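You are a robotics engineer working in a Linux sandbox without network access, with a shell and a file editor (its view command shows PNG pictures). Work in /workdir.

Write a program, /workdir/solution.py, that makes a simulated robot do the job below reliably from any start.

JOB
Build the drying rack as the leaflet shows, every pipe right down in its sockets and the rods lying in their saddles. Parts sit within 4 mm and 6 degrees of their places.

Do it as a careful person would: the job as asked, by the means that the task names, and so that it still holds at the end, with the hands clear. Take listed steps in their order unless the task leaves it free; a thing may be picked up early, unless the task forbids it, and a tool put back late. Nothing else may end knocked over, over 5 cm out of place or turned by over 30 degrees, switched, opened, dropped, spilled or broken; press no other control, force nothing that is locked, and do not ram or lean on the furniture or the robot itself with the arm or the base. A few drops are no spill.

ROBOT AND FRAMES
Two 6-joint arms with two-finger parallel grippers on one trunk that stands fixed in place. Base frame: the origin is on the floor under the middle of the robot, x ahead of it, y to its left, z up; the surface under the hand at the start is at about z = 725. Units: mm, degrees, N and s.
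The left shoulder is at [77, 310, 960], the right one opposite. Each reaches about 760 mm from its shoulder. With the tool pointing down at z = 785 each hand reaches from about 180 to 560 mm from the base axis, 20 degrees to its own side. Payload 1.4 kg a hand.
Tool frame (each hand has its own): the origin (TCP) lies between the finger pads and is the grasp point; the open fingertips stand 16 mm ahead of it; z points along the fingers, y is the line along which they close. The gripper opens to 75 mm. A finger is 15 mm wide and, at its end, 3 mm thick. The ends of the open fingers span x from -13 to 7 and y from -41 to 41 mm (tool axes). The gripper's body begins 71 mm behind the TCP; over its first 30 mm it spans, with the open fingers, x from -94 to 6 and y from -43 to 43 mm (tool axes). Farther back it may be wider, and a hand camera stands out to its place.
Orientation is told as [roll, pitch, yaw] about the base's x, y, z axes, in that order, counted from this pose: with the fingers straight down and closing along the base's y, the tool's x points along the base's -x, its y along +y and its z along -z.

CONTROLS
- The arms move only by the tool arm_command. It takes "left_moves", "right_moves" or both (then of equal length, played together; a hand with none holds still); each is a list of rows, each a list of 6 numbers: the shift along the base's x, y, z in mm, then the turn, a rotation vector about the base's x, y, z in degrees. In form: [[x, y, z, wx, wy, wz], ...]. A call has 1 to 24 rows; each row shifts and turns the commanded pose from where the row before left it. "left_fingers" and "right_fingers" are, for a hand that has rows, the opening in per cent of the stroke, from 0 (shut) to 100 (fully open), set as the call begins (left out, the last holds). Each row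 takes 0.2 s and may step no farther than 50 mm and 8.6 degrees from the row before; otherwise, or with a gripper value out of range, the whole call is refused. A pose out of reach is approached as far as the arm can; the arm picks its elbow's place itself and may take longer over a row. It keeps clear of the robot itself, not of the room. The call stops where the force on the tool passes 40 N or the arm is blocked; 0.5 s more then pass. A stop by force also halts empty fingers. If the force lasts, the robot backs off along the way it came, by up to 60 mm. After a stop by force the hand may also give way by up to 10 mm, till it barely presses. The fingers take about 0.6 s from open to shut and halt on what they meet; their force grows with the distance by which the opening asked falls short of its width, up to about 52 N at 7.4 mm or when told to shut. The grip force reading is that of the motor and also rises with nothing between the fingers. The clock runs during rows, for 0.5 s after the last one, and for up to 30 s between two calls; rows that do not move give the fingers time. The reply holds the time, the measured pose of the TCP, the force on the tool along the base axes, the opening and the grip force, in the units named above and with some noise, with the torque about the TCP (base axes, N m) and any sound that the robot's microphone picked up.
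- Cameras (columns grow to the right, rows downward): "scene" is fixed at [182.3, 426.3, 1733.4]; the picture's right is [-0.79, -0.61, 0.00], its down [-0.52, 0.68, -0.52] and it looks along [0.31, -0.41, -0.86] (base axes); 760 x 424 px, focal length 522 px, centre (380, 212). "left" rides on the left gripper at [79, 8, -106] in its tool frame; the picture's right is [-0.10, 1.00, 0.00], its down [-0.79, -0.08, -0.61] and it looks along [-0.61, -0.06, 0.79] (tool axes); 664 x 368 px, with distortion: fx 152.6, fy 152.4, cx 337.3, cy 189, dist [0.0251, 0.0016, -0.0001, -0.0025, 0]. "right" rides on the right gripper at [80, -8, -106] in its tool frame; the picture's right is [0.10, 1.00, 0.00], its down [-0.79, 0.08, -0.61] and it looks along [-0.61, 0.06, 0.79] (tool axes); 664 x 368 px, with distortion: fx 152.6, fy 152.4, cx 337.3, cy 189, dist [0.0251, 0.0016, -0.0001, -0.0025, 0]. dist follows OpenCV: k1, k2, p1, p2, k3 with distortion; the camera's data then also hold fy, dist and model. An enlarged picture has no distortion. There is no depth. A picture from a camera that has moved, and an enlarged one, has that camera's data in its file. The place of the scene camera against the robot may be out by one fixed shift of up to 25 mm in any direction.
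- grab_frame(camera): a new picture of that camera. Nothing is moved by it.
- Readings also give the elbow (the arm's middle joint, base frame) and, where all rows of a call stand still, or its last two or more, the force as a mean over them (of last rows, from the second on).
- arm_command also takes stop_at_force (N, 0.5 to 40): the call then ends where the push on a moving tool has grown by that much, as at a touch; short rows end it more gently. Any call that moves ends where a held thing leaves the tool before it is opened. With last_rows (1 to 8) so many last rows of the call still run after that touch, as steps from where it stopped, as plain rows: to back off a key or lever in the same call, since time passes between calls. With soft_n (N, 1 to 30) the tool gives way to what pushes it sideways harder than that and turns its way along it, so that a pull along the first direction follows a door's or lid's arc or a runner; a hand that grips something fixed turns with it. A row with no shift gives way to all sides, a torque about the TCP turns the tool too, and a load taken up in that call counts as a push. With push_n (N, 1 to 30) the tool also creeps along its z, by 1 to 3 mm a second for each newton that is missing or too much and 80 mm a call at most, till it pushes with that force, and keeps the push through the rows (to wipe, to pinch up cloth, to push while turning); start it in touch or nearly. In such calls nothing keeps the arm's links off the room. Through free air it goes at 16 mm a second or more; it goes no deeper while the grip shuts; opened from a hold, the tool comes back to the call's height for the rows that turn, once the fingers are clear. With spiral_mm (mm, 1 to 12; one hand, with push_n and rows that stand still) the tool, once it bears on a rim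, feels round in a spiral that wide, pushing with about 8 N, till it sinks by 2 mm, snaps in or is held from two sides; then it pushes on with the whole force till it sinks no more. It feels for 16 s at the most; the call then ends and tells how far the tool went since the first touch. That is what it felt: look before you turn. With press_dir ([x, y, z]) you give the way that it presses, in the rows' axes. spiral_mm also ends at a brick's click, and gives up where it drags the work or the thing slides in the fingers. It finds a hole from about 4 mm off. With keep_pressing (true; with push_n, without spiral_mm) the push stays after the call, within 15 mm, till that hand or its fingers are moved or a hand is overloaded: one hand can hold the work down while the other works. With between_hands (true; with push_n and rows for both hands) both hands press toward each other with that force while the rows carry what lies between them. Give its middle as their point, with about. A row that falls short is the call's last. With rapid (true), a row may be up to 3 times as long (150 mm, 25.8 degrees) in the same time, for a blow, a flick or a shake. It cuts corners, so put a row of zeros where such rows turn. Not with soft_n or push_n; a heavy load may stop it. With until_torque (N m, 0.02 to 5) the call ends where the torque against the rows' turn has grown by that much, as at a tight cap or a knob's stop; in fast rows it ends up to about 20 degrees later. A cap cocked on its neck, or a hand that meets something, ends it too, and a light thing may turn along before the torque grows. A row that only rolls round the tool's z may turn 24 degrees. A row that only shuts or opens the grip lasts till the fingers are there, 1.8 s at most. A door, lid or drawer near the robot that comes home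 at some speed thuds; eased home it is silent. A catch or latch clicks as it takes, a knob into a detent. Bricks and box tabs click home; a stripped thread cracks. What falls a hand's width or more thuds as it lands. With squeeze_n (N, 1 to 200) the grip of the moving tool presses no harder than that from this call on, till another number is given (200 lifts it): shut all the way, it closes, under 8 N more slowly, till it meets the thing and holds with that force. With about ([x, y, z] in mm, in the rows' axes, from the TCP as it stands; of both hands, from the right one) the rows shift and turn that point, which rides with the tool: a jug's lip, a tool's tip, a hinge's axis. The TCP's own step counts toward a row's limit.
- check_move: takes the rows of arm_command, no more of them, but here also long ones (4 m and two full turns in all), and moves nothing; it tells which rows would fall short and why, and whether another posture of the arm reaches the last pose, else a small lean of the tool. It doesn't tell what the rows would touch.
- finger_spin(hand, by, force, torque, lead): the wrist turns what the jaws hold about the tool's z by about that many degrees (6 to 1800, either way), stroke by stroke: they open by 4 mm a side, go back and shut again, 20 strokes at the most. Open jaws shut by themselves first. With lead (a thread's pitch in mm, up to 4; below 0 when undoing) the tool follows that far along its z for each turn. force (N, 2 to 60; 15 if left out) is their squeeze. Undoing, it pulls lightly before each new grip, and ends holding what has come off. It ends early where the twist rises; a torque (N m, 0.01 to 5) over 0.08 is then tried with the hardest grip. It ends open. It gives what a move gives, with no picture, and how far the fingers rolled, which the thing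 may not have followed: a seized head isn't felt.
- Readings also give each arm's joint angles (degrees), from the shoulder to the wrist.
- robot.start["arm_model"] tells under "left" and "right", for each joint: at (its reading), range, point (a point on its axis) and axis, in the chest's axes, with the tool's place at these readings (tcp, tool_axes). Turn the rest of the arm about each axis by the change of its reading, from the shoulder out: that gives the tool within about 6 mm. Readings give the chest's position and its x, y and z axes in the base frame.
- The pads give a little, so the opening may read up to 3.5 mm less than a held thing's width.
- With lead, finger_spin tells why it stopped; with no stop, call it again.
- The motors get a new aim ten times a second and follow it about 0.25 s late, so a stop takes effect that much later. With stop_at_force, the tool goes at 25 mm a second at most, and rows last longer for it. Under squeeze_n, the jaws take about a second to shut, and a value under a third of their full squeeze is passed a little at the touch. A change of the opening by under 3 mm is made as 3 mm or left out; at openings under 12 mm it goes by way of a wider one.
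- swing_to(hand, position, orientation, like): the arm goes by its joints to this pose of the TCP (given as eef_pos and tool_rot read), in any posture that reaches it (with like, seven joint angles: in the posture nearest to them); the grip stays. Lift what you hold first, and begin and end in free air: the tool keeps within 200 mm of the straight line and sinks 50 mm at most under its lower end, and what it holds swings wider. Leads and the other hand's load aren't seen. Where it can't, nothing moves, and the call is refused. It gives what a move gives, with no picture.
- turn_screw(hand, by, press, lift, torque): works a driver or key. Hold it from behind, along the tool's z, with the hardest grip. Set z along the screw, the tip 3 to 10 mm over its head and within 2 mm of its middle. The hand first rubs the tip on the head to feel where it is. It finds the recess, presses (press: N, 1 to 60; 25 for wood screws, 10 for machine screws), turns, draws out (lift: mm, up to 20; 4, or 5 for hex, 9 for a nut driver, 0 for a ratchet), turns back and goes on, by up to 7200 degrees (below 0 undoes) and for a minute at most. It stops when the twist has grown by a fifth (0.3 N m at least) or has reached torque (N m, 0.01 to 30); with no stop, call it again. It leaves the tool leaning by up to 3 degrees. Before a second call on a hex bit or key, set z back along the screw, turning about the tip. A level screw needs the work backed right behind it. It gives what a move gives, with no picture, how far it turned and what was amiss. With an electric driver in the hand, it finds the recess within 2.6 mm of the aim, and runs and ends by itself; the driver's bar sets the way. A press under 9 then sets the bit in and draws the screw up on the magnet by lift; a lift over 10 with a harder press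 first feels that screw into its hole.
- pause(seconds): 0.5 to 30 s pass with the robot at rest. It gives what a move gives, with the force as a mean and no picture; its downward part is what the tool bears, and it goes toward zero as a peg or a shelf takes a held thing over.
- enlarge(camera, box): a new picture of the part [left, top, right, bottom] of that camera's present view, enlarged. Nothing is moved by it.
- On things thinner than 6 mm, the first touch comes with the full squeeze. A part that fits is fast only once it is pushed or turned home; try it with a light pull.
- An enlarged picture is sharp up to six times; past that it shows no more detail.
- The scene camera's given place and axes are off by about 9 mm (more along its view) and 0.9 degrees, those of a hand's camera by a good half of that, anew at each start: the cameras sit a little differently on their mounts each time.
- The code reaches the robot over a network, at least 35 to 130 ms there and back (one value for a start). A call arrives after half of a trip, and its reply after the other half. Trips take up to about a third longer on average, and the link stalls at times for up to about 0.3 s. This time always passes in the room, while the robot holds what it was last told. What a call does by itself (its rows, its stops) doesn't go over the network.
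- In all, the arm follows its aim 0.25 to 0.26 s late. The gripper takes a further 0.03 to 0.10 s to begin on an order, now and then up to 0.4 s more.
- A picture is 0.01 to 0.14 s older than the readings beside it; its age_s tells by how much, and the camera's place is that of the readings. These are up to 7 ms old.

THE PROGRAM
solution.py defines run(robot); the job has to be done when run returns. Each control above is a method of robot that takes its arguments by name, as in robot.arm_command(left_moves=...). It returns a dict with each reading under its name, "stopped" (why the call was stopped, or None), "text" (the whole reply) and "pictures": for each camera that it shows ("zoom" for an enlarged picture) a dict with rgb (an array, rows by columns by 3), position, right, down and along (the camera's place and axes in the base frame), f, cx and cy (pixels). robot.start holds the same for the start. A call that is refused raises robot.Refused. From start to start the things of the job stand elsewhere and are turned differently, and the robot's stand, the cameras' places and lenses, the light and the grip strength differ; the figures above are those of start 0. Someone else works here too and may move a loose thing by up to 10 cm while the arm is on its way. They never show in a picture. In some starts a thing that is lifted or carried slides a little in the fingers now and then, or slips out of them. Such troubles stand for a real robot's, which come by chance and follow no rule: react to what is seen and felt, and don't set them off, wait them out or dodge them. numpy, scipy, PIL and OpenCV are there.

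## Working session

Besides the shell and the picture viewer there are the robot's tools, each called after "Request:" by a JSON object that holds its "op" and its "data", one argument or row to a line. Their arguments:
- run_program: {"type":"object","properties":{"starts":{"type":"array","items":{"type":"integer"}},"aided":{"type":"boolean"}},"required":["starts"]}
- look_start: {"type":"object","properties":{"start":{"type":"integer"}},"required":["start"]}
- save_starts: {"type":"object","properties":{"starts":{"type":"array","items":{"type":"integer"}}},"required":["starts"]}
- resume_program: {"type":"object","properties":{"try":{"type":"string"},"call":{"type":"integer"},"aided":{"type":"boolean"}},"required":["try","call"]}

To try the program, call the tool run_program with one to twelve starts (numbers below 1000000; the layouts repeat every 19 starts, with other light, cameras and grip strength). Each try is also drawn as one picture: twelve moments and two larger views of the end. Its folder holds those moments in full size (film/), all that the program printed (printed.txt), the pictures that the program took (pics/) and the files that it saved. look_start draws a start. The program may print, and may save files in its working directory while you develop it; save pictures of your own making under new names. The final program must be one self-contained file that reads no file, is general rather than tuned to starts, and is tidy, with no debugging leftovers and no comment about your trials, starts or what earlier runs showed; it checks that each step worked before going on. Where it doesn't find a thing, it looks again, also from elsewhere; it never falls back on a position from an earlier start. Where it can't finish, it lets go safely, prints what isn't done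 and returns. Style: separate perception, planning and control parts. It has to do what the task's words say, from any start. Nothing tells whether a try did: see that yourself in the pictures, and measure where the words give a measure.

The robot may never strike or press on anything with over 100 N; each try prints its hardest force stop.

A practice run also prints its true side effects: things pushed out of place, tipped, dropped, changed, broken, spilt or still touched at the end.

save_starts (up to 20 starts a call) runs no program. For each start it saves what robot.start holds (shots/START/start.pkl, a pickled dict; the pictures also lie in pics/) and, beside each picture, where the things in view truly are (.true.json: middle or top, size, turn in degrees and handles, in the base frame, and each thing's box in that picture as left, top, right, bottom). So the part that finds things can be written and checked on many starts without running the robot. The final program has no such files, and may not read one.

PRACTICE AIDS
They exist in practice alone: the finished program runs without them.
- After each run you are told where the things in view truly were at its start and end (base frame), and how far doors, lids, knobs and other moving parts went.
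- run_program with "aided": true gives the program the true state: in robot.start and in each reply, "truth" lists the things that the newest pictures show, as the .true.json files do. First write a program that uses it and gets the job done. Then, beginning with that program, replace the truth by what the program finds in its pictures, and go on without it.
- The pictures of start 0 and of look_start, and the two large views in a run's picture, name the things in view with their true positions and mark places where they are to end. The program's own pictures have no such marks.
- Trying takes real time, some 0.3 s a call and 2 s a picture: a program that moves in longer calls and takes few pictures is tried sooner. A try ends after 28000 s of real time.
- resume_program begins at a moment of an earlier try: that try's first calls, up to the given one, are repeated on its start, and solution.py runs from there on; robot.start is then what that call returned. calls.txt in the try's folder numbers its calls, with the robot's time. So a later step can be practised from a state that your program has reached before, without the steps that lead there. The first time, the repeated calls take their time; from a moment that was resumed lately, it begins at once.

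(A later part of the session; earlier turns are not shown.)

Request:
{"op": "run_program", "data": {
  "starts": [0,1,2,3,4,5,6,7,11,12,16,17],
  "aided": true
}}

```text
start 0: the program ran to its end; ended at 64 s after 36 calls; force stops 0; side effects: none; picture: runs/011_start0/film.png
truly, at the start (base frame, mm): drying rack base middle [531.0, -54.0, 745.0], turned -154.0 degrees; long pipe middle [588.0, 212.0, 794.0], turned -92.0 degrees; long pipe middle [587.0, 156.0, 794.0], turned -92.0 degrees; long pipe middle [648.0, 210.0, 794.0], turned -92.0 degrees; long pipe middle [647.0, 154.0, 794.0], turned -92.0 degrees; tee rail middle [524.0, 314.0, 750.0], turned 100.0 degrees; drying rod middle [494.0, -259.0, 748.0], turned 1.0 degrees; tee rail middle [539.0, 436.0, 750.0], turned 57.0 degrees; drying rod middle [495.0, -299.0, 748.0], turned 1.0 degrees; short pipe middle [469.0, 215.0, 779.0], turned -92.0 degrees; short pipe middle [467.0, 159.0, 779.0], turned -92.0 degrees; short pipe middle [528.0, 214.0, 779.0], turned -92.0 degrees; short pipe middle [527.0, 158.0, 779.0], turned -92.0 degrees; elbow rail middle [441.0, -449.0, 750.0], turned -88.0 degrees; drying rod middle [496.0, -339.0, 748.0], turned 1.0 degrees; elbow rail middle [551.0, -555.0, 750.0], turned 113.0 degrees
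truly, at the end (base frame, mm): drying rack base middle [531.0, -54.0, 745.0], turned -154.0 degrees; long pipe middle [588.0, 212.0, 794.0], turned -92.0 degrees; long pipe middle [587.0, 156.0, 794.0], turned -92.0 degrees; long pipe middle [648.0, 210.0, 794.0], turned -92.0 degrees; long pipe middle [647.0, 154.0, 794.0], turned -92.0 degrees; tee rail middle [524.0, 314.0, 750.0], turned 100.0 degrees; drying rod middle [494.0, -259.0, 748.0], turned 1.0 degrees; tee rail middle [539.0, 436.0, 750.0], turned 57.0 degrees; drying rod middle [495.0, -299.0, 748.0], turned 1.0 degrees; short pipe middle [469.0, 215.0, 779.0], turned -92.0 degrees; short pipe middle [467.0, 159.0, 779.0], turned -92.0 degrees; short pipe middle [528.0, 214.0, 779.0], turned -92.0 degrees; short pipe middle [527.0, 158.0, 779.0], turned -92.0 degrees; elbow rail middle [441.0, -449.0, 750.0], turned -88.0 degrees; drying rod middle [496.0, -339.0, 748.0], turned 1.0 degrees; elbow rail middle [551.0, -555.0, 750.0], turned 113.0 degrees
180 z0.6 d[-0.01 -0.11 -0.07 -0.06  0.01 -0.08] 0.0s
   v10 left f286 base s0.80 n244 z1.3 d[ 0.97  1.19 -0.5  -0.04 -0.37  0.16] 0.0s
   v11 left f292 base s0.63 n76 z3.0 d[-0.68  4.88 -5.64  0.57  0.18  0.04] 0.0s
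   v12 left f266 base s0.61 n12 z1.8 d[-1.34  2.63 -3.85  0.34 -0.02 -0.06] 0.1s
   v13 right f485 fingers s0.84 n176 z2.6 d[-5.31 -7.35  5.65  0.25  0.31 -0.21] 0.2s
   v14 right f344 base s0.74 n275 z0.9 d[ 2.37  8.01  3.38  1.21 -0.51  0.01] 0.3s
   v15 right f462 fingers s0.57 n180 z0.8 d[ 0.02 -0.14 -0.01  0.   -0.1   0.18] 0.1s
   v16 right f299 base s0.78 n260 z2.9 d[ 0.25  4.27  3.23  1.08 -0.57 -0.28] 0.1s
   v17 right f462 fingers s0.70 n180 z0.8 d[-0.03  0.17 -0.15  0.06  0.03  0.1 ] 0.0s
   v18 right f296 base s0.73 n291 z2.0 d[-1.2  -2.7  -1.05 -0.13 -0.08 -0.08] 0.1s
   v19 right f294 base s0.72 n248 z2.9 d[ 0.81 -5.6  -2.18 -0.48 -0.05 -0.19] 0.0s
   v20 right f266 base s0.70 n70 z4.0 d[-3.97 -6.32 -7.32 -0.73  0.1   0.08] 0.0s

start 1: the program ran to its end; ended at 67 s after 36 calls; force stops 0; side effects: none; picture: runs/011_start1/film.png
truly, at the start (base frame, mm): drying rack base middle [507.0, 4.0, 745.0], turned -89.0 degrees; long pipe middle [449.0, 260.0, 794.0], turned -95.0 degrees; long pipe middle [445.0, 204.0, 794.0], turned -95.0 degrees; long pipe middle [509.0, 255.0, 794.0], turned -95.0 degrees; long pipe middle [504.0, 200.0, 794.0], turned -95.0 degrees; tee rail middle [337.0, 331.0, 750.0], turned -94.0 degrees; drying rod middle [381.0, -207.0, 748.0], turned 0.0 degrees; tee rail middle [329.0, 476.0, 750.0], turned -107.0 degrees; drying rod middle [381.0, -247.0, 748.0], turned 0.0 degrees; short pipe middle [330.0, 270.0, 779.0], turned -95.0 degrees; short pipe middle [325.0, 214.0, 779.0], turned -95.0 degrees; short pipe middle [389.0, 265.0, 779.0], turned -95.0 degrees; short pipe middle [385.0, 209.0, 779.0], turned -95.0 degrees; elbow rail middle [496.0, -502.0, 750.0], turned -85.0 degrees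; drying rod middle [381.0, -287.0, 748.0], turned 0.0 degrees; elbow rail middle [465.0, -406.0, 750.0], turned -105.0 degrees
truly, at the end (base frame, mm): drying rack base middle [507.0, 4.0, 745.0], turned -89.0 degrees; long pipe middle [449.0, 260.0, 794.0], turned -95.0 degrees; long pipe middle [445.0, 204.0, 794.0], turned -95.0 degrees; long pipe middle [509.0, 255.0, 794.0], turned -95.0 degrees; long pipe middle [504.0, 200.0, 794.0], turned -95.0 degrees; tee rail middle [337.0, 331.0, 750.0], turned -94.0 degrees; drying rod middle [381.0, -207.0, 748.0], turned 0.0 degrees; tee rail middle [329.0, 476.0, 750.0], turned -107.0 degrees; drying rod middle [381.0, -247.0, 748.0], turned 0.0 degrees; short pipe middle [330.0, 270.0, 779.0], turned -95.0 degrees; short pipe middle [325.0, 214.0, 779.0], turned -95.0 degrees; short pipe middle [389.0, 265.0, 779.0], turned -95.0 degrees; short pipe middle [385.0, 209.0, 779.0], turned -95.0 degrees; elbow rail middle [496.0, -502.0, 750.0], turned -85.0 degrees; drying rod middle [381.0, -287.0, 748.0], turned 0.0 degrees; elbow rail middle [465.0, -406.0, 750.0], turned -105.0 degrees
80 z0.8 d[-0.08 -0.15 -0.21 -0.07 -0.02 -0.08] 0.0s
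   v10 left f273 base s0.76 n225 z1.3 d[ 0.41  0.84 -0.41 -0.24 -0.1   0.11] 0.1s
   v11 left f293 base s0.60 n134 z3.2 d[-1.37  5.86 -3.86  0.54  0.17  0.1 ] 0.2s
   v12 left f266 base s0.26 n85 z2.7 d[-3.88  3.95 -4.7   0.46  0.09 -0.05] 0.2s
   v13 right f485 fingers s0.83 n180 z2.2 d[ 2.15  2.74 -4.69  0.43  0.17 -0.38] 0.0s
   v14 right f365 base s0.82 n277 z1.0 d[ 2.76  4.15  1.15  1.22  0.83 -2.53] 0.3s
   v15 right f520 fingers s0.74 n180 z1.4 d[ 0.27 -0.14 -0.23 -0.09 -0.22  0.24] 0.0s
   v16 right f292 base s0.86 n222 z2.5 d[ 1.11  2.16  4.13  0.77 -0.74 -0.28] 0.0s
   v17 right f518 fingers s0.69 n180 z1.0 d[-0.09  0.2  -0.31  0.05  0.    0.13] 0.0s
   v18 right f273 base s0.75 n226 z1.7 d[ 0.15 -1.26 -0.67  0.22 -0.19 -0.09] 0.1s
   v19 right f293 base s0.79 n147 z3.1 d[ 3.26 -5.85 -2.22 -0.5  -0.13 -0.23] 0.0s
   v20 right f266 base s0.71 n44 z1.9 d[-0.91 -3.97 -3.37 -0.33  0.03 -0.05] 0.0s

start 2: the program ran to its end; ended at 62 s after 36 calls; force stops 0; side effects: none; picture: runs/011_start2/film.png
truly, at the start (base frame, mm): drying rack base middle [471.0, 25.0, 745.0], turned -3.0 degrees; long pipe middle [521.0, 297.0, 794.0], turned -73.0 degrees; long pipe middle [537.0, 243.0, 794.0], turned -73.0 degrees; long pipe middle [578.0, 315.0, 794.0], turned -73.0 degrees; long pipe middle [595.0, 261.0, 794.0], turned -73.0 degrees; tee rail middle [440.0, 412.0, 750.0], turned -86.0 degrees; drying rod middle [474.0, -141.0, 748.0], turned 3.0 degrees; tee rail middle [434.0, 533.0, 750.0], turned -123.0 degrees; drying rod middle [476.0, -181.0, 748.0], turned 3.0 degrees; short pipe middle [406.0, 261.0, 779.0], turned -73.0 degrees; short pipe middle [423.0, 208.0, 779.0], turned -73.0 degrees; short pipe middle [464.0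, 279.0, 779.0], turned -73.0 degrees; short pipe middle [480.0, 225.0, 779.0], turned -73.0 degrees; elbow rail middle [438.0, -325.0, 750.0], turned -93.0 degrees; drying rod middle [478.0, -221.0, 748.0], turned 3.0 degrees; elbow rail middle [528.0, -407.0, 750.0], turned -95.0 degrees
truly, at the end (base frame, mm): drying rack base middle [471.0, 25.0, 745.0], turned -3.0 degrees; long pipe middle [521.0, 297.0, 794.0], turned -73.0 degrees; long pipe middle [537.0, 243.0, 794.0], turned -73.0 degrees; long pipe middle [578.0, 315.0, 794.0], turned -73.0 degrees; long pipe middle [595.0, 261.0, 794.0], turned -73.0 degrees; tee rail middle [440.0, 412.0, 750.0], turned -86.0 degrees; drying rod middle [474.0, -141.0, 748.0], turned 3.0 degrees; tee rail middle [434.0, 533.0, 750.0], turned -123.0 degrees; drying rod middle [476.0, -181.0, 748.0], turned 3.0 degrees; short pipe middle [406.0, 261.0, 779.0], turned -73.0 degrees; short pipe middle [423.0, 208.0, 779.0], turned -73.0 degrees; short pipe middle [464.0, 279.0, 779.0], turned -73.0 degrees; short pipe middle [480.0, 225.0, 779.0], turned -73.0 degrees; elbow rail middle [438.0, -325.0, 750.0], turned -93.0 degrees; drying rod middle [478.0, -221.0, 748.0], turned 3.0 degrees; elbow rail middle [528.0, -407.0, 750.0], turned -95.0 degrees
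16 fingers s0.61 n180 z0.6 d[ 0.02 -0.07 -0.03 -0.06 -0.02 -0.08] 0.2s
   v10 left f321 base s0.81 n308 z1.8 d[ 0.8   3.05 -1.09  0.18 -0.32  0.16] 0.1s
   v11 left f292 base s0.73 n192 z3.3 d[ 1.19  5.76 -3.13  0.52  0.06  0.27] 0.0s
   v12 left f267 base s0.68 n88 z2.8 d[-1.55  4.54 -4.63  0.51 -0.03 -0.01] 0.1s
   v13 right f489 fingers s0.78 n180 z2.3 d[ 6.26  4.9  -2.7  -0.02 -0.52 -0.27] 0.2s
   v14 right f294 base s0.77 n270 z1.1 d[ 9.95  8.61  3.96  1.48 -1.01 -2.74] 0.3s
   v15 right f525 fingers s0.62 n180 z0.9 d[ 0.1  -0.01 -0.01  0.12 -0.1   0.07] 0.2s
   v16 right f344 base s0.73 n296 z1.1 d[ 0.48 -1.24 -1.55 -0.12 -0.23 -0.1 ] 0.1s
   v17 right f526 fingers s0.71 n180 z0.8 d[ 0.22 -0.03 -0.15 -0.01 -0.05  0.11] 0.0s
   v18 right f299 base s0.77 n277 z2.4 d[-1.3   1.72  2.03  0.46  0.32 -0.02] 0.1s
   v19 right f275 base s0.81 n178 z3.1 d[-1.26 -4.77 -3.31 -0.4   0.19 -0.13] 0.1s
   v20 right f269 base s0.00 n0 z0.0 d[0. 0. 0. 0. 0. 0.] 0.0s

start 3: the program ran to its end; ended at 60 s after 34 calls; force stops 0; side effects: none; picture: runs/011_start3/film.png
truly, at the start (base frame, mm): drying rack base middle [391.0, -11.0, 745.0], turned -89.0 degrees; long pipe middle [417.0, 242.0, 794.0], turned -93.0 degrees; long pipe middle [414.0, 186.0, 794.0], turned -93.0 degrees; long pipe middle [477.0, 239.0, 794.0], turned -93.0 degrees; long pipe middle [474.0, 183.0, 794.0], turned -93.0 degrees; tee rail middle [418.0, 325.0, 750.0], turned -96.0 degrees; drying rod middle [415.0, -200.0, 748.0], turned 0.0 degrees; tee rail middle [471.0, 435.0, 750.0], turned -89.0 degrees; drying rod middle [415.0, -240.0, 748.0], turned 0.0 degrees; short pipe middle [297.0, 249.0, 779.0], turned -93.0 degrees; short pipe middle [294.0, 193.0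, 779.0], turned -93.0 degrees; short pipe middle [357.0, 246.0, 779.0], turned -93.0 degrees; short pipe middle [354.0, 190.0, 779.0], turned -93.0 degrees; elbow rail middle [398.0, -391.0, 750.0], turned -89.0 degrees; drying rod middle [415.0, -280.0, 748.0], turned 0.0 degrees; elbow rail middle [380.0, -488.0, 750.0], turned -64.0 degrees
truly, at the end (base frame, mm): drying rack base middle [391.0, -11.0, 745.0], turned -89.0 degrees; long pipe middle [417.0, 242.0, 794.0], turned -93.0 degrees; long pipe middle [414.0, 186.0, 794.0], turned -93.0 degrees; long pipe middle [477.0, 239.0, 794.0], turned -93.0 degrees; long pipe middle [474.0, 183.0, 794.0], turned -93.0 degrees; tee rail middle [418.0, 325.0, 750.0], turned -96.0 degrees; drying rod middle [415.0, -200.0, 748.0], turned 0.0 degrees; tee rail middle [471.0, 435.0, 750.0], turned -89.0 degrees; drying rod middle [415.0, -240.0, 748.0], turned 0.0 degrees; short pipe middle [297.0, 249.0, 779.0], turned -93.0 degrees; short pipe middle [294.0, 193.0, 779.0], turned -93.0 degrees; short pipe middle [357.0, 246.0, 779.0], turned -93.0 degrees; short pipe middle [354.0, 190.0, 779.0], turned -93.0 degrees; elbow rail middle [398.0, -391.0, 750.0], turned -89.0 degrees; drying rod middle [415.0, -280.0, 748.0], turned 0.0 degrees; elbow rail middle [380.0, -488.0, 750.0], turned -64.0 degrees
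0 z2.1 d[-0.68 -0.44 -1.05  0.23  0.07  0.04] 0.2s
   v10 left f269 base s0.82 n219 z2.3 d[-2.38 -1.55  0.71 -0.26 -0.22 -0.26] 0.1s
   v11 left f294 base s0.66 n134 z2.2 d[ 0.78  4.12 -2.41  0.36 -0.01  0.11] 0.0s
   v12 left f268 base s0.42 n85 z2.1 d[-1.51  3.67 -3.29  0.33 -0.04  0.02] 0.2s
   v13 right f485 fingers s0.79 n180 z2.6 d[ 8.73  5.61 -4.91  0.3  -0.28 -0.14] 0.2s
   v14 right f301 base s0.84 n267 z2.4 d[15.72 26.53 12.14  3.98 -2.42 -3.39] 0.3s
   v15 right f535 fingers s0.63 n180 z1.1 d[ 0.13  0.15 -0.06  0.12  0.09  0.22] 0.0s
   v16 right f299 base s0.72 n266 z3.0 d[ 1.14 -4.86 -2.81 -0.1  -0.64 -0.32] 0.0s
   v17 right f534 fingers s0.53 n180 z0.8 d[-0.15  0.19 -0.29  0.01  0.01  0.05] 0.2s
   v18 right f266 base s0.81 n212 z3.0 d[-2.93  2.54  0.79  0.22 -0.05  0.28] 0.1s
   v19 right f279 base s0.71 n228 z3.3 d[-1.07 -6.3  -2.85 -0.55  0.06 -0.2 ] 0.0s
   v20 right f264 base s0.68 n113 z3.7 d[-2.38 -6.82 -5.82 -0.55  0.12 -0.2 ] 0.1s

start 4: the program ran to its end; ended at 62 s after 36 calls; force stops 0; side effects: none; picture: runs/011_start4/film.png
truly, at the start (base frame, mm): drying rack base middle [494.0, 93.0, 745.0], turned -95.0 degrees; long pipe middle [551.0, 383.0, 794.0], turned -99.0 degrees; long pipe middle [543.0, 328.0, 794.0], turned -99.0 degrees; long pipe middle [611.0, 374.0, 794.0], turned -99.0 degrees; long pipe middle [602.0, 319.0, 794.0], turned -99.0 degrees; tee rail middle [698.0, 392.0, 750.0], turned 0.0 degrees; drying rod middle [515.0, -100.0, 748.0], turned 0.0 degrees; tee rail middle [576.0, 558.0, 750.0], turned -117.0 degrees; drying rod middle [515.0, -140.0, 748.0], turned 0.0 degrees; short pipe middle [433.0, 402.0, 779.0], turned -99.0 degrees; short pipe middle [424.0, 347.0,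 779.0], turned -99.0 degrees; short pipe middle [492.0, 393.0, 779.0], turned -99.0 degrees; short pipe middle [483.0, 337.0, 779.0], turned -99.0 degrees; elbow rail middle [516.0, -293.0, 750.0], turned -90.0 degrees; drying rod middle [515.0, -180.0, 748.0], turned 0.0 degrees; elbow rail middle [632.0, -397.0, 750.0], turned -92.0 degrees
truly, at the end (base frame, mm): drying rack base middle [494.0, 93.0, 745.0], turned -95.0 degrees; long pipe middle [551.0, 383.0, 794.0], turned -99.0 degrees; long pipe middle [543.0, 328.0, 794.0], turned -99.0 degrees; long pipe middle [611.0, 374.0, 794.0], turned -99.0 degrees; long pipe middle [602.0, 319.0, 794.0], turned -99.0 degrees; tee rail middle [698.0, 392.0, 750.0], turned 0.0 degrees; drying rod middle [515.0, -100.0, 748.0], turned 0.0 degrees; tee rail middle [576.0, 558.0, 750.0], turned -117.0 degrees; drying rod middle [515.0, -140.0, 748.0], turned 0.0 degrees; short pipe middle [433.0, 402.0, 779.0], turned -99.0 degrees; short pipe middle [424.0, 347.0, 779.0], turned -99.0 degrees; short pipe middle [492.0, 393.0, 779.0], turned -99.0 degrees; short pipe middle [483.0, 337.0, 779.0], turned -99.0 degrees; elbow rail middle [516.0, -293.0, 750.0], turned -90.0 degrees; drying rod middle [515.0, -180.0, 748.0], turned 0.0 degrees; elbow rail middle [632.0, -397.0, 750.0], turned -92.0 degrees
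 0.1s
   v9 left f511 fingers s0.68 n180 z0.9 d[ 0.21  0.19 -0.16  0.11 -0.01 -0.03] 0.0s
   v10 left f296 base s0.79 n263 z1.5 d[-1.66 -1.3   0.62 -0.41  0.05 -0.04] 0.0s
   v11 left f274 base s0.79 n205 z2.2 d[-1.34  2.65 -2.36  0.17  0.26  0.16] 0.0s
   v12 left f275 base s0.00 n0 z0.0 d[0. 0. 0. 0. 0. 0.] 0.0s
   v13 right f487 fingers s0.80 n180 z1.3 d[-0.95  1.51 -2.41  0.01 -0.21 -0.15] 0.0s
   v14 right f309 base s0.79 n262 z1.6 d[-5.9   6.74 -2.94 -0.28  0.5   3.55] 0.3s
   v15 right f506 fingers s0.69 n180 z1.1 d[-0.06  0.36 -0.27  0.1   0.03  0.13] 0.0s
   v16 right f291 base s0.70 n256 z1.0 d[ 0.15 -1.65 -1.21 -0.17 -0.14 -0.05] 0.1s
   v17 right f507 fingers s0.66 n180 z1.1 d[ 0.14 -0.08 -0.11 -0.12 -0.09  0.18] 0.0s
   v18 right f284 base s0.81 n231 z2.2 d[-0.93  1.68  2.88  0.36  0.15  0.15] 0.1s
   v19 right f275 base s0.80 n134 z3.9 d[-1.49 -5.42 -5.47 -0.63  0.26  0.06] 0.0s
   v20 right f267 base s0.00 n0 z0.0 d[0. 0. 0. 0. 0. 0.] 0.0s

start 5: the program ran to its end; ended at 61 s after 35 calls; force stops 0; side effects: none; picture: runs/011_start5/film.png
truly, at the start (base frame, mm): drying rack base middle [449.0, 39.0, 745.0], turned -95.0 degrees; long pipe middle [451.0, 294.0, 794.0], turned -90.0 degrees; long pipe middle [451.0, 238.0, 794.0], turned -90.0 degrees; long pipe middle [511.0, 294.0, 794.0], turned -90.0 degrees; long pipe middle [511.0, 238.0, 794.0], turned -90.0 degrees; tee rail middle [426.0, 374.0, 750.0], turned 103.0 degrees; drying rod middle [481.0, -158.0, 748.0], turned 0.0 degrees; tee rail middle [515.0, 515.0, 750.0], turned 57.0 degrees; drying rod middle [481.0, -198.0, 748.0], turned 0.0 degrees; short pipe middle [331.0, 293.0, 779.0], turned -90.0 degrees; short pipe middle [331.0, 237.0,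 779.0], turned -90.0 degrees; short pipe middle [391.0, 293.0, 779.0], turned -90.0 degrees; short pipe middle [391.0, 237.0, 779.0], turned -90.0 degrees; elbow rail middle [454.0, -355.0, 750.0], turned -90.0 degrees; drying rod middle [482.0, -238.0, 748.0], turned 0.0 degrees; elbow rail middle [454.0, -466.0, 750.0], turned -136.0 degrees
truly, at the end (base frame, mm): drying rack base middle [449.0, 39.0, 745.0], turned -95.0 degrees; long pipe middle [451.0, 294.0, 794.0], turned -90.0 degrees; long pipe middle [451.0, 238.0, 794.0], turned -90.0 degrees; long pipe middle [511.0, 294.0, 794.0], turned -90.0 degrees; long pipe middle [511.0, 238.0, 794.0], turned -90.0 degrees; tee rail middle [426.0, 374.0, 750.0], turned 103.0 degrees; drying rod middle [481.0, -158.0, 748.0], turned 0.0 degrees; tee rail middle [515.0, 515.0, 750.0], turned 57.0 degrees; drying rod middle [481.0, -198.0, 748.0], turned 0.0 degrees; short pipe middle [331.0, 293.0, 779.0], turned -90.0 degrees; short pipe middle [331.0, 237.0, 779.0], turned -90.0 degrees; short pipe middle [391.0, 293.0, 779.0], turned -90.0 degrees; short pipe middle [391.0, 237.0, 779.0], turned -90.0 degrees; elbow rail middle [454.0, -355.0, 750.0], turned -90.0 degrees; drying rod middle [482.0, -238.0, 748.0], turned 0.0 degrees; elbow rail middle [454.0, -466.0, 750.0], turned -136.0 degrees
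.65 n180 z0.8 d[ 0.22  0.11 -0.07  0.02 -0.07 -0.12] 0.0s
   v10 left f353 base s0.65 n326 z4.4 d[ 2.74 -1.65  2.77 -0.04  0.65  0.22] 0.1s
   v11 left f268 base s0.75 n203 z4.8 d[-4.4   2.75 -8.24  0.64  0.55  0.22] 0.0s
   v12 left f293 base s0.00 n0 z0.0 d[0. 0. 0. 0. 0. 0.] 0.0s
   v13 right f485 fingers s0.84 n168 z4.2 d[ -7.24 -15.31   2.73   0.01   0.13  -0.15] 0.2s
   v14 right f299 base s0.80 n227 z1.4 d[-20.15  -7.6   -9.67  -1.58   2.5    2.02] 0.3s
   v15 right f454 fingers s0.72 n180 z1.2 d[ 0.13 -0.18 -0.14  0.04 -0.19  0.2 ] 0.0s
   v16 right f411 base s0.77 n346 z2.5 d[ 3.76 -0.26  4.48  0.05 -0.47  0.21] 0.1s
   v17 right f454 fingers s0.67 n180 z0.8 d[ 0.01 -0.04  0.03  0.07  0.03  0.14] 0.0s
   v18 right f288 base s0.67 n252 z1.1 d[ 0.19  0.57 -0.51 -0.18  0.3  -0.18] 0.1s
   v19 right f295 base s0.73 n140 z2.9 d[-1.07 -3.08 -5.53 -0.43  0.23 -0.18] 0.0s
   v20 right f261 base s0.70 n177 z1.7 d[ 1.04 -2.27 -3.37 -0.29  0.12 -0.19] 0.0s

start 6: the program crashed; ended at 1 s after 1 calls; force stops 0; side effects: none; picture: runs/011_start6/film.png
truly, at the start (base frame, mm): drying rack base middle [569.0, 196.0, 745.0], turned -4.0 degrees; long pipe middle [535.0, 412.0, 794.0], turned -90.0 degrees; long pipe middle [535.0, 356.0, 794.0], turned -90.0 degrees; long pipe middle [595.0, 412.0, 794.0], turned -90.0 degrees; long pipe middle [595.0, 356.0, 794.0], turned -90.0 degrees; tee rail middle [555.0, 480.0, 750.0], turned -82.0 degrees; drying rod middle [411.0, 0.0, 748.0], turned -4.0 degrees; tee rail middle [531.0, 561.0, 750.0], turned -89.0 degrees; drying rod middle [409.0, -40.0, 748.0], turned -4.0 degrees; short pipe middle [415.0, 413.0, 779.0], turned -90.0 degrees; short pipe middle [415.0, 357.0, 779.0], turned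 -90.0 degrees; short pipe middle [475.0, 413.0, 779.0], turned -90.0 degrees; short pipe middle [475.0, 357.0, 779.0], turned -90.0 degrees; elbow rail middle [444.0, -254.0, 750.0], turned -75.0 degrees; drying rod middle [406.0, -80.0, 748.0], turned -4.0 degrees; elbow rail middle [525.0, -391.0, 750.0], turned -112.0 degrees
truly, at the end (base frame, mm): drying rack base middle [569.0, 196.0, 745.0], turned -4.0 degrees; long pipe middle [535.0, 412.0, 794.0], turned -90.0 degrees; long pipe middle [535.0, 356.0, 794.0], turned -90.0 degrees; long pipe middle [595.0, 412.0, 794.0], turned -90.0 degrees; long pipe middle [595.0, 356.0, 794.0], turned -90.0 degrees; tee rail middle [555.0, 480.0, 750.0], turned -82.0 degrees; drying rod middle [411.0, 0.0, 748.0], turned -4.0 degrees; tee rail middle [531.0, 561.0, 750.0], turned -89.0 degrees; drying rod middle [409.0, -40.0, 748.0], turned -4.0 degrees; short pipe middle [415.0, 413.0, 779.0], turned -90.0 degrees; short pipe middle [415.0, 357.0, 779.0], turned -90.0 degrees; short pipe middle [475.0, 413.0, 779.0], turned -90.0 degrees; short pipe middle [475.0, 357.0, 779.0], turned -90.0 degrees; elbow rail middle [444.0, -254.0, 750.0], turned -75.0 degrees; drying rod middle [406.0, -80.0, 748.0], turned -4.0 degrees; elbow rail middle [525.0, -391.0, 750.0], turned -112.0 degrees
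Traceback (most recent call last):
  File "solution.py", line 1401, in run
    B.park(R);B.park(L)
    ~~~~~~^^^
  File "solution.py", line 1267, in park
    self.go(arm, pose((300, s * 460, 1040), rot(EZ * s * 35 * DEG) @ rot(-EY * 10 * DEG) @ TOOL_DOWN))
    ~~~~~~~^^^^^^^^^^^^^^^^^^^^^^^^^^^^^^^^^^^^^^^^^^^^^^^^^^^^^^^^^^^^^^^^^^^^^^^^^^^^^^^^^^^^^^^^^^^
  File "solution.py", line 1263, in go
    arm.travel(corners, **options)
    ~~~~~~~~~~^^^^^^^^^^^^^^^^^^^^
  File "solution.py", line 1183, in travel
    self.follow(list(fine[np.rint(t * (len(fine) - 1)).astype(int)]), hold=2, **options)
    ~~~~~~~~~~~^^^^^^^^^^^^^^^^^^^^^^^^^^^^^^^^^^^^^^^^^^^^^^^^^^^^^^^^^^^^^^^^^^^^^^^^^
  File "solution.py", line 1175, in follow
    self.send(aims + aims[-1:] * hold, **options)
    ~~~~~~~~~^^^^^^^^^^^^^^^^^^^^^^^^^^^^^^^^^^^^
  File "solution.py", line 1165, in send
    raise Stopped(self.reply["stopped"])
<run_path>.Stopped: stopped in row 4 (right hand): the arm was blocked; the commanded pose is now the measured one

start 7: the program ran to its end; ended at 52 s after 34 calls; force stops 0; side effects: none; picture: runs/011_start7/film.png
truly, at the start (base frame, mm): drying rack base middle [436.0, 97.0, 745.0], turned -85.0 degrees; long pipe middle [508.0, 373.0, 794.0], turned -90.0 degrees; long pipe middle [509.0, 317.0, 794.0], turned -90.0 degrees; long pipe middle [568.0, 374.0, 794.0], turned -90.0 degrees; long pipe middle [569.0, 318.0, 794.0], turned -90.0 degrees; tee rail middle [386.0, 453.0, 750.0], turned -86.0 degrees; drying rod middle [441.0, -117.0, 748.0], turned -7.0 degrees; tee rail middle [447.0, 551.0, 750.0], turned 71.0 degrees; drying rod middle [436.0, -156.0, 748.0], turned -7.0 degrees; short pipe middle [388.0, 372.0,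 779.0], turned -90.0 degrees; short pipe middle [389.0, 316.0, 779.0], turned -90.0 degrees; short pipe middle [448.0, 373.0, 779.0], turned -90.0 degrees; short pipe middle [449.0, 317.0, 779.0], turned -90.0 degrees; elbow rail middle [370.0, -330.0, 750.0], turned -87.0 degrees; drying rod middle [431.0, -196.0, 748.0], turned -7.0 degrees; elbow rail middle [409.0, -422.0, 750.0], turned 109.0 degrees
truly, at the end (base frame, mm): drying rack base middle [436.0, 97.0, 745.0], turned -85.0 degrees; long pipe middle [508.0, 373.0, 794.0], turned -90.0 degrees; long pipe middle [509.0, 317.0, 794.0], turned -90.0 degrees; long pipe middle [568.0, 374.0, 794.0], turned -90.0 degrees; long pipe middle [569.0, 318.0, 794.0], turned -90.0 degrees; tee rail middle [386.0, 453.0, 750.0], turned -86.0 degrees; drying rod middle [441.0, -117.0, 748.0], turned -7.0 degrees; tee rail middle [447.0, 551.0, 750.0], turned 71.0 degrees; drying rod middle [436.0, -156.0, 748.0], turned -7.0 degrees; short pipe middle [388.0, 372.0, 779.0], turned -90.0 degrees; short pipe middle [389.0, 316.0, 779.0], turned -90.0 degrees; short pipe middle [448.0, 373.0, 779.0], turned -90.0 degrees; short pipe middle [449.0, 317.0, 779.0], turned -90.0 degrees; elbow rail middle [370.0, -330.0, 750.0], turned -87.0 degrees; drying rod middle [431.0, -196.0, 748.0], turned -7.0 degrees; elbow rail middle [409.0, -422.0, 750.0], turned 109.0 degrees
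   v9 left f525 fingers s0.69 n180 z1.0 d[-0.01  0.04 -0.1   0.08 -0.03 -0.18] 0.0s
   v10 left f271 base s0.80 n200 z2.1 d[-2.18  0.54 -1.82 -0.03  0.21  0.07] 0.0s
   v11 left f277 base s0.83 n205 z3.2 d[ 1.96  4.4  -2.31  0.31  0.03  0.2 ] 0.1s
   v12 left f272 base s0.00 n0 z0.0 d[0. 0. 0. 0. 0. 0.] 0.0s
   v13 right f489 fingers s0.78 n180 z2.5 d[ 4.08  5.77  1.32 -0.52 -0.18 -0.14] 0.2s
   v14 right f317 base s0.78 n262 z2.9 d[-23.41  -8.55 -11.59  -0.77   4.87  -0.13] 0.3s
   v15 right f521 fingers s0.71 n180 z1.2 d[-0.03 -0.06 -0.12 -0.16 -0.07  0.21] 0.0s
   v16 right f292 base s0.80 n241 z3.4 d[ 3.58 -2.14  4.91  0.29  0.05 -0.13] 0.1s
   v17 right f523 fingers s0.73 n180 z0.9 d[ 0.16  0.06 -0.1  -0.08 -0.06  0.12] 0.0s
   v18 right f347 base s0.78 n325 z2.1 d[ 1.21  1.69  0.8   0.16  0.25 -0.2 ] 0.1s
   v19 right f279 base s0.77 n236 z5.1 d[ 1.72 -7.01 -6.14 -0.73  0.15 -0.3 ] 0.1s
   v20 right f272 base s0.00 n0 z0.0 d[0. 0. 0. 0. 0. 0.] 0.0s

start 11: the program ran to its end; ended at 66 s after 36 calls; force stops 0; side effects: none; picture: runs/011_start11/film.png
truly, at the start (base frame, mm): drying rack base middle [526.0, -31.0, 745.0], turned 10.0 degrees; long pipe middle [634.0, 253.0, 794.0], turned -99.0 degrees; long pipe middle [625.0, 198.0, 794.0], turned -99.0 degrees; long pipe middle [693.0, 244.0, 794.0], turned -99.0 degrees; long pipe middle [684.0, 188.0, 794.0], turned -99.0 degrees; tee rail middle [544.0, 332.0, 750.0], turned -91.0 degrees; drying rod middle [515.0, -200.0, 748.0], turned 0.0 degrees; tee rail middle [420.0, 467.0, 750.0], turned -132.0 degrees; drying rod middle [515.0, -240.0, 748.0], turned 0.0 degrees; short pipe middle [515.0, 273.0, 779.0], turned -99.0 degrees; short pipe middle [506.0, 218.0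, 779.0], turned -99.0 degrees; short pipe middle [575.0, 263.0, 779.0], turned -99.0 degrees; short pipe middle [566.0, 208.0, 779.0], turned -99.0 degrees; elbow rail middle [531.0, -385.0, 750.0], turned -86.0 degrees; drying rod middle [515.0, -280.0, 748.0], turned 0.0 degrees; elbow rail middle [427.0, -515.0, 750.0], turned 111.0 degrees
truly, at the end (base frame, mm): drying rack base middle [526.0, -31.0, 745.0], turned 10.0 degrees; long pipe middle [634.0, 253.0, 794.0], turned -99.0 degrees; long pipe middle [625.0, 198.0, 794.0], turned -99.0 degrees; long pipe middle [693.0, 244.0, 794.0], turned -99.0 degrees; long pipe middle [684.0, 188.0, 794.0], turned -99.0 degrees; tee rail middle [544.0, 332.0, 750.0], turned -91.0 degrees; drying rod middle [515.0, -200.0, 748.0], turned 0.0 degrees; tee rail middle [420.0, 467.0, 750.0], turned -132.0 degrees; drying rod middle [515.0, -240.0, 748.0], turned 0.0 degrees; short pipe middle [515.0, 273.0, 779.0], turned -99.0 degrees; short pipe middle [506.0, 218.0, 779.0], turned -99.0 degrees; short pipe middle [575.0, 263.0, 779.0], turned -99.0 degrees; short pipe middle [566.0, 208.0, 779.0], turned -99.0 degrees; elbow rail middle [531.0, -385.0, 750.0], turned -86.0 degrees; drying rod middle [515.0, -280.0, 748.0], turned 0.0 degrees; elbow rail middle [427.0, -515.0, 750.0], turned 111.0 degrees
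80 z0.6 d[ 0.06  0.01  0.02 -0.03 -0.01 -0.11] 0.0s
   v10 left f281 base s0.82 n237 z1.6 d[ 1.99  0.86 -0.81 -0.03 -0.46  0.15] 0.0s
   v11 left f296 base s0.69 n134 z3.8 d[-2.87  4.96 -6.5   0.63  0.33  0.08] 0.0s
   v12 left f267 base s0.58 n58 z2.7 d[-3.22  3.65 -5.09  0.47  0.04 -0.08] 0.2s
   v13 right f489 fingers s0.75 n180 z3.9 d[ 3.76 12.9  -3.78  0.13 -0.61  0.02] 0.2s
   v14 right f338 base s0.82 n245 z1.2 d[ 4.81  5.89  2.05  0.49 -1.06 -0.11] 0.3s
   v15 right f540 fingers s0.64 n180 z1.9 d[ 0.14 -0.2  -0.22 -0.22 -0.25  0.4 ] 0.0s
   v16 right f294 base s0.83 n260 z1.3 d[-0.54  0.46  2.15  0.22 -0.21 -0.28] 0.1s
   v17 right f540 fingers s0.73 n180 z1.0 d[-0.06  0.15 -0.2   0.06  0.01  0.18] 0.0s
   v18 right f273 base s0.80 n229 z1.5 d[-1.53  0.49 -0.2   0.33  0.01 -0.03] 0.1s
   v19 right f279 base s0.73 n255 z1.2 d[ 0.62 -2.4  -0.34 -0.15  0.02 -0.17] 0.1s
   v20 right f264 base s0.70 n50 z3.3 d[-1.06 -5.52 -6.   -0.59  0.03 -0.04] 0.0s

start 12: the program ran to its end; ended at 64 s after 36 calls; force stops 0; side effects: none; picture: runs/011_start12/film.png
truly, at the start (base frame, mm): drying rack base middle [523.0, -102.0, 745.0], turned -100.0 degrees; long pipe middle [590.0, 168.0, 794.0], turned -91.0 degrees; long pipe middle [588.0, 112.0, 794.0], turned -91.0 degrees; long pipe middle [649.0, 167.0, 794.0], turned -91.0 degrees; long pipe middle [648.0, 111.0, 794.0], turned -91.0 degrees; tee rail middle [674.0, 224.0, 750.0], turned 90.0 degrees; drying rod middle [558.0, -305.0, 748.0], turned -2.0 degrees; tee rail middle [558.0, 387.0, 750.0], turned -16.0 degrees; drying rod middle [556.0, -345.0, 748.0], turned -2.0 degrees; short pipe middle [470.0, 171.0, 779.0], turned -91.0 degrees; short pipe middle [468.0,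 115.0, 779.0], turned -91.0 degrees; short pipe middle [530.0, 169.0, 779.0], turned -91.0 degrees; short pipe middle [528.0, 113.0, 779.0], turned -91.0 degrees; elbow rail middle [564.0, -482.0, 750.0], turned -92.0 degrees; drying rod middle [555.0, -385.0, 748.0], turned -2.0 degrees; elbow rail middle [534.0, -621.0, 750.0], turned -63.0 degrees
truly, at the end (base frame, mm): drying rack base middle [523.0, -102.0, 745.0], turned -100.0 degrees; long pipe middle [590.0, 168.0, 794.0], turned -91.0 degrees; long pipe middle [588.0, 112.0, 794.0], turned -91.0 degrees; long pipe middle [649.0, 167.0, 794.0], turned -91.0 degrees; long pipe middle [648.0, 111.0, 794.0], turned -91.0 degrees; tee rail middle [674.0, 224.0, 750.0], turned 90.0 degrees; drying rod middle [558.0, -305.0, 748.0], turned -2.0 degrees; tee rail middle [558.0, 387.0, 750.0], turned -16.0 degrees; drying rod middle [556.0, -345.0, 748.0], turned -2.0 degrees; short pipe middle [470.0, 171.0, 779.0], turned -91.0 degrees; short pipe middle [468.0, 115.0, 779.0], turned -91.0 degrees; short pipe middle [530.0, 169.0, 779.0], turned -91.0 degrees; short pipe middle [528.0, 113.0, 779.0], turned -91.0 degrees; elbow rail middle [564.0, -482.0, 750.0], turned -92.0 degrees; drying rod middle [555.0, -385.0, 748.0], turned -2.0 degrees; elbow rail middle [534.0, -621.0, 750.0], turned -63.0 degrees
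 0.1s
   v9 left f498 fingers s0.71 n180 z0.9 d[ 0.19  0.08 -0.14  0.07 -0.09 -0.13] 0.0s
   v10 left f283 base s0.86 n230 z1.5 d[-1.99 -1.26  1.55 -0.34 -0.05 -0.07] 0.0s
   v11 left f275 base s0.85 n131 z3.7 d[-4.01  4.33 -5.67  0.55  0.42 -0.01] 0.0s
   v12 left f276 base s0.00 n0 z0.0 d[0. 0. 0. 0. 0. 0.] 0.0s
   v13 right f489 fingers s0.75 n180 z2.2 d[ 5.75  3.02 -1.    0.44 -0.07 -0.48] 0.2s
   v14 right f295 base s0.85 n270 z1.7 d[14.95 10.24  5.49  1.46 -2.21 -2.86] 0.3s
   v15 right f515 fingers s0.68 n180 z0.9 d[-0.01  0.25 -0.15  0.11  0.01  0.12] 0.0s
   v16 right f320 base s0.75 n276 z2.3 d[ 1.02 -3.98 -1.63 -0.29 -0.61 -0.15] 0.1s
   v17 right f516 fingers s0.57 n180 z0.8 d[ 0.19 -0.13 -0.09 -0.09 -0.05  0.06] 0.1s
   v18 right f303 base s0.79 n294 z2.5 d[-2.4   2.62  1.61  0.59  0.01 -0.06] 0.1s
   v19 right f273 base s0.82 n265 z2.2 d[-0.4  -3.08  0.46 -0.06  0.06 -0.32] 0.1s
   v20 right f272 base s0.00 n0 z0.0 d[0. 0. 0. 0. 0. 0.] 0.0s

start 16: the program ran to its end; ended at 61 s after 35 calls; force stops 0; side effects: none; picture: runs/011_start16/film.png
truly, at the start (base frame, mm): drying rack base middle [562.0, 66.0, 745.0], turned -89.0 degrees; long pipe middle [618.0, 333.0, 794.0], turned -97.0 degrees; long pipe middle [612.0, 278.0, 794.0], turned -97.0 degrees; long pipe middle [678.0, 326.0, 794.0], turned -97.0 degrees; long pipe middle [671.0, 270.0, 794.0], turned -97.0 degrees; tee rail middle [354.0, 164.0, 750.0], turned -15.0 degrees; drying rod middle [446.0, -125.0, 735.0], turned 1.0 degrees; tee rail middle [474.0, 463.0, 750.0], turned -83.0 degrees; drying rod middle [510.0, -190.0, 748.0], turned 1.0 degrees; short pipe middle [499.0, 348.0, 779.0], turned -97.0 degrees; short pipe middle [492.0, 292.0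, 779.0], turned -97.0 degrees; short pipe middle [559.0, 340.0, 779.0], turned -97.0 degrees; short pipe middle [552.0, 285.0, 779.0], turned -97.0 degrees; elbow rail middle [497.0, -323.0, 750.0], turned -87.0 degrees; drying rod middle [510.0, -230.0, 748.0], turned 1.0 degrees; elbow rail middle [574.0, -461.0, 750.0], turned 43.0 degrees
truly, at the end (base frame, mm): drying rack base middle [562.0, 66.0, 745.0], turned -89.0 degrees; long pipe middle [618.0, 333.0, 794.0], turned -97.0 degrees; long pipe middle [612.0, 278.0, 794.0], turned -97.0 degrees; long pipe middle [678.0, 326.0, 794.0], turned -97.0 degrees; long pipe middle [671.0, 270.0, 794.0], turned -97.0 degrees; tee rail middle [354.0, 164.0, 750.0], turned -15.0 degrees; drying rod middle [446.0, -125.0, 735.0], turned 1.0 degrees; tee rail middle [474.0, 463.0, 750.0], turned -83.0 degrees; drying rod middle [510.0, -190.0, 748.0], turned 1.0 degrees; short pipe middle [499.0, 348.0, 779.0], turned -97.0 degrees; short pipe middle [492.0, 292.0, 779.0], turned -97.0 degrees; short pipe middle [559.0, 340.0, 779.0], turned -97.0 degrees; short pipe middle [552.0, 285.0, 779.0], turned -97.0 degrees; elbow rail middle [497.0, -323.0, 750.0], turned -87.0 degrees; drying rod middle [510.0, -230.0, 748.0], turned 1.0 degrees; elbow rail middle [574.0, -461.0, 750.0], turned 43.0 degrees
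gers s0.75 n180 z0.7 d[ 0.05 -0.09 -0.03 -0.01 -0.09 -0.1 ] 0.0s
   v10 left f366 base s0.73 n345 z1.3 d[ 0.89  1.89 -0.99  0.11 -0.09  0.16] 0.1s
   v11 left f293 base s0.76 n182 z1.5 d[-1.67  1.24 -2.47  0.25  0.16 -0.1 ] 0.0s
   v12 left f266 base s0.46 n65 z2.8 d[-0.06  4.75 -4.16  0.38  0.19  0.19] 0.2s
   v13 right f485 fingers s0.86 n180 z1.5 d[-0.25  3.3   0.73 -0.25 -0.3  -0.09] 0.3s
   v14 right f310 base s0.79 n261 z2.7 d[ -5.32 -14.02 -14.68  -0.25   3.41  -4.13] 0.3s
   v15 right f507 fingers s0.66 n180 z1.4 d[ 0.06  0.31 -0.05  0.06  0.01  0.35] 0.0s
   v16 right f290 base s0.75 n256 z2.1 d[ 1.35 -0.85 -0.28 -0.69  0.12 -0.18] 0.1s
   v17 right f508 fingers s0.62 n180 z0.9 d[ 0.08 -0.09 -0.07 -0.11 -0.08  0.12] 0.0s
   v18 right f286 base s0.83 n230 z2.8 d[ 1.68  1.04  4.19  0.24 -0.04  0.11] 0.1s
   v19 right f267 base s0.78 n164 z4.6 d[-3.97 -5.33 -8.46 -0.61  0.55 -0.04] 0.1s
   v20 right f293 base s0.00 n0 z0.0 d[0. 0. 0. 0. 0. 0.] 0.0s

start 17: the program ran to its end; ended at 63 s after 36 calls; force stops 0; side effects: none; picture: runs/011_start17/film.png
truly, at the start (base frame, mm): drying rack base middle [556.0, 81.0, 745.0], turned -17.0 degrees; long pipe middle [565.0, 333.0, 794.0], turned -90.0 degrees; long pipe middle [565.0, 277.0, 794.0], turned -90.0 degrees; long pipe middle [625.0, 333.0, 794.0], turned -90.0 degrees; long pipe middle [625.0, 277.0, 794.0], turned -90.0 degrees; tee rail middle [589.0, 418.0, 750.0], turned -92.0 degrees; drying rod middle [527.0, -136.0, 748.0], turned 8.0 degrees; tee rail middle [525.0, 521.0, 750.0], turned 62.0 degrees; drying rod middle [532.0, -175.0, 748.0], turned 8.0 degrees; short pipe middle [445.0, 333.0, 779.0], turned -90.0 degrees; short pipe middle [445.0, 277.0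, 779.0], turned -90.0 degrees; short pipe middle [505.0, 333.0, 779.0], turned -90.0 degrees; short pipe middle [505.0, 277.0, 779.0], turned -90.0 degrees; elbow rail middle [677.0, -368.0, 750.0], turned 89.0 degrees; drying rod middle [537.0, -215.0, 748.0], turned 8.0 degrees; elbow rail middle [479.0, -398.0, 750.0], turned 8.0 degrees
truly, at the end (base frame, mm): drying rack base middle [556.0, 81.0, 745.0], turned -17.0 degrees; long pipe middle [565.0, 333.0, 794.0], turned -90.0 degrees; long pipe middle [565.0, 277.0, 794.0], turned -90.0 degrees; long pipe middle [625.0, 333.0, 794.0], turned -90.0 degrees; long pipe middle [625.0, 277.0, 794.0], turned -90.0 degrees; tee rail middle [589.0, 418.0, 750.0], turned -92.0 degrees; drying rod middle [527.0, -136.0, 748.0], turned 8.0 degrees; tee rail middle [525.0, 521.0, 750.0], turned 62.0 degrees; drying rod middle [532.0, -175.0, 748.0], turned 8.0 degrees; short pipe middle [445.0, 333.0, 779.0], turned -90.0 degrees; short pipe middle [445.0, 277.0, 779.0], turned -90.0 degrees; short pipe middle [505.0, 333.0, 779.0], turned -90.0 degrees; short pipe middle [505.0, 277.0, 779.0], turned -90.0 degrees; elbow rail middle [677.0, -368.0, 750.0], turned 89.0 degrees; drying rod middle [537.0, -215.0, 748.0], turned 8.0 degrees; elbow rail middle [479.0, -398.0, 750.0], turned 8.0 degrees
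gers s0.74 n180 z0.8 d[ 0.06 -0.1  -0.07 -0.06 -0.05 -0.12] 0.0s
   v10 left f372 base s0.57 n348 z1.5 d[ 1.87  1.49 -0.21  0.05  0.02  0.16] 0.2s
   v11 left f294 base s0.75 n209 z2.6 d[-3.72  1.01 -4.13  0.3   0.31 -0.11] 0.0s
   v12 left f266 base s0.60 n59 z3.0 d[-0.84  4.44 -5.19  0.53  0.09  0.04] 0.2s
   v13 right f487 fingers s0.80 n180 z1.4 d[ 0.96  3.05  2.38  0.11 -0.17 -0.19] 0.2s
   v14 right f361 base s0.76 n284 z2.4 d[-13.55  25.75   6.41   3.67   1.     1.69] 0.3s
   v15 right f502 fingers s0.66 n180 z1.1 d[ 0.    0.31 -0.16  0.05  0.12  0.17] 0.0s
   v16 right f290 base s0.74 n251 z3.0 d[ 2.47 -4.46 -1.2  -0.02 -0.6  -0.23] 0.0s
   v17 right f502 fingers s0.72 n180 z1.0 d[ 0.03 -0.08 -0.12 -0.09 -0.07  0.16] 0.0s
   v18 right f284 base s0.80 n238 z2.2 d[-2.43  1.71  0.86  0.55  0.11  0.06] 0.0s
   v19 right f275 base s0.81 n150 z2.2 d[ 1.05 -4.29 -1.74 -0.33 -0.01 -0.22] 0.1s
   v20 right f272 base s0.00 n0 z0.0 d[0. 0. 0. 0. 0. 0.] 0.0s
```

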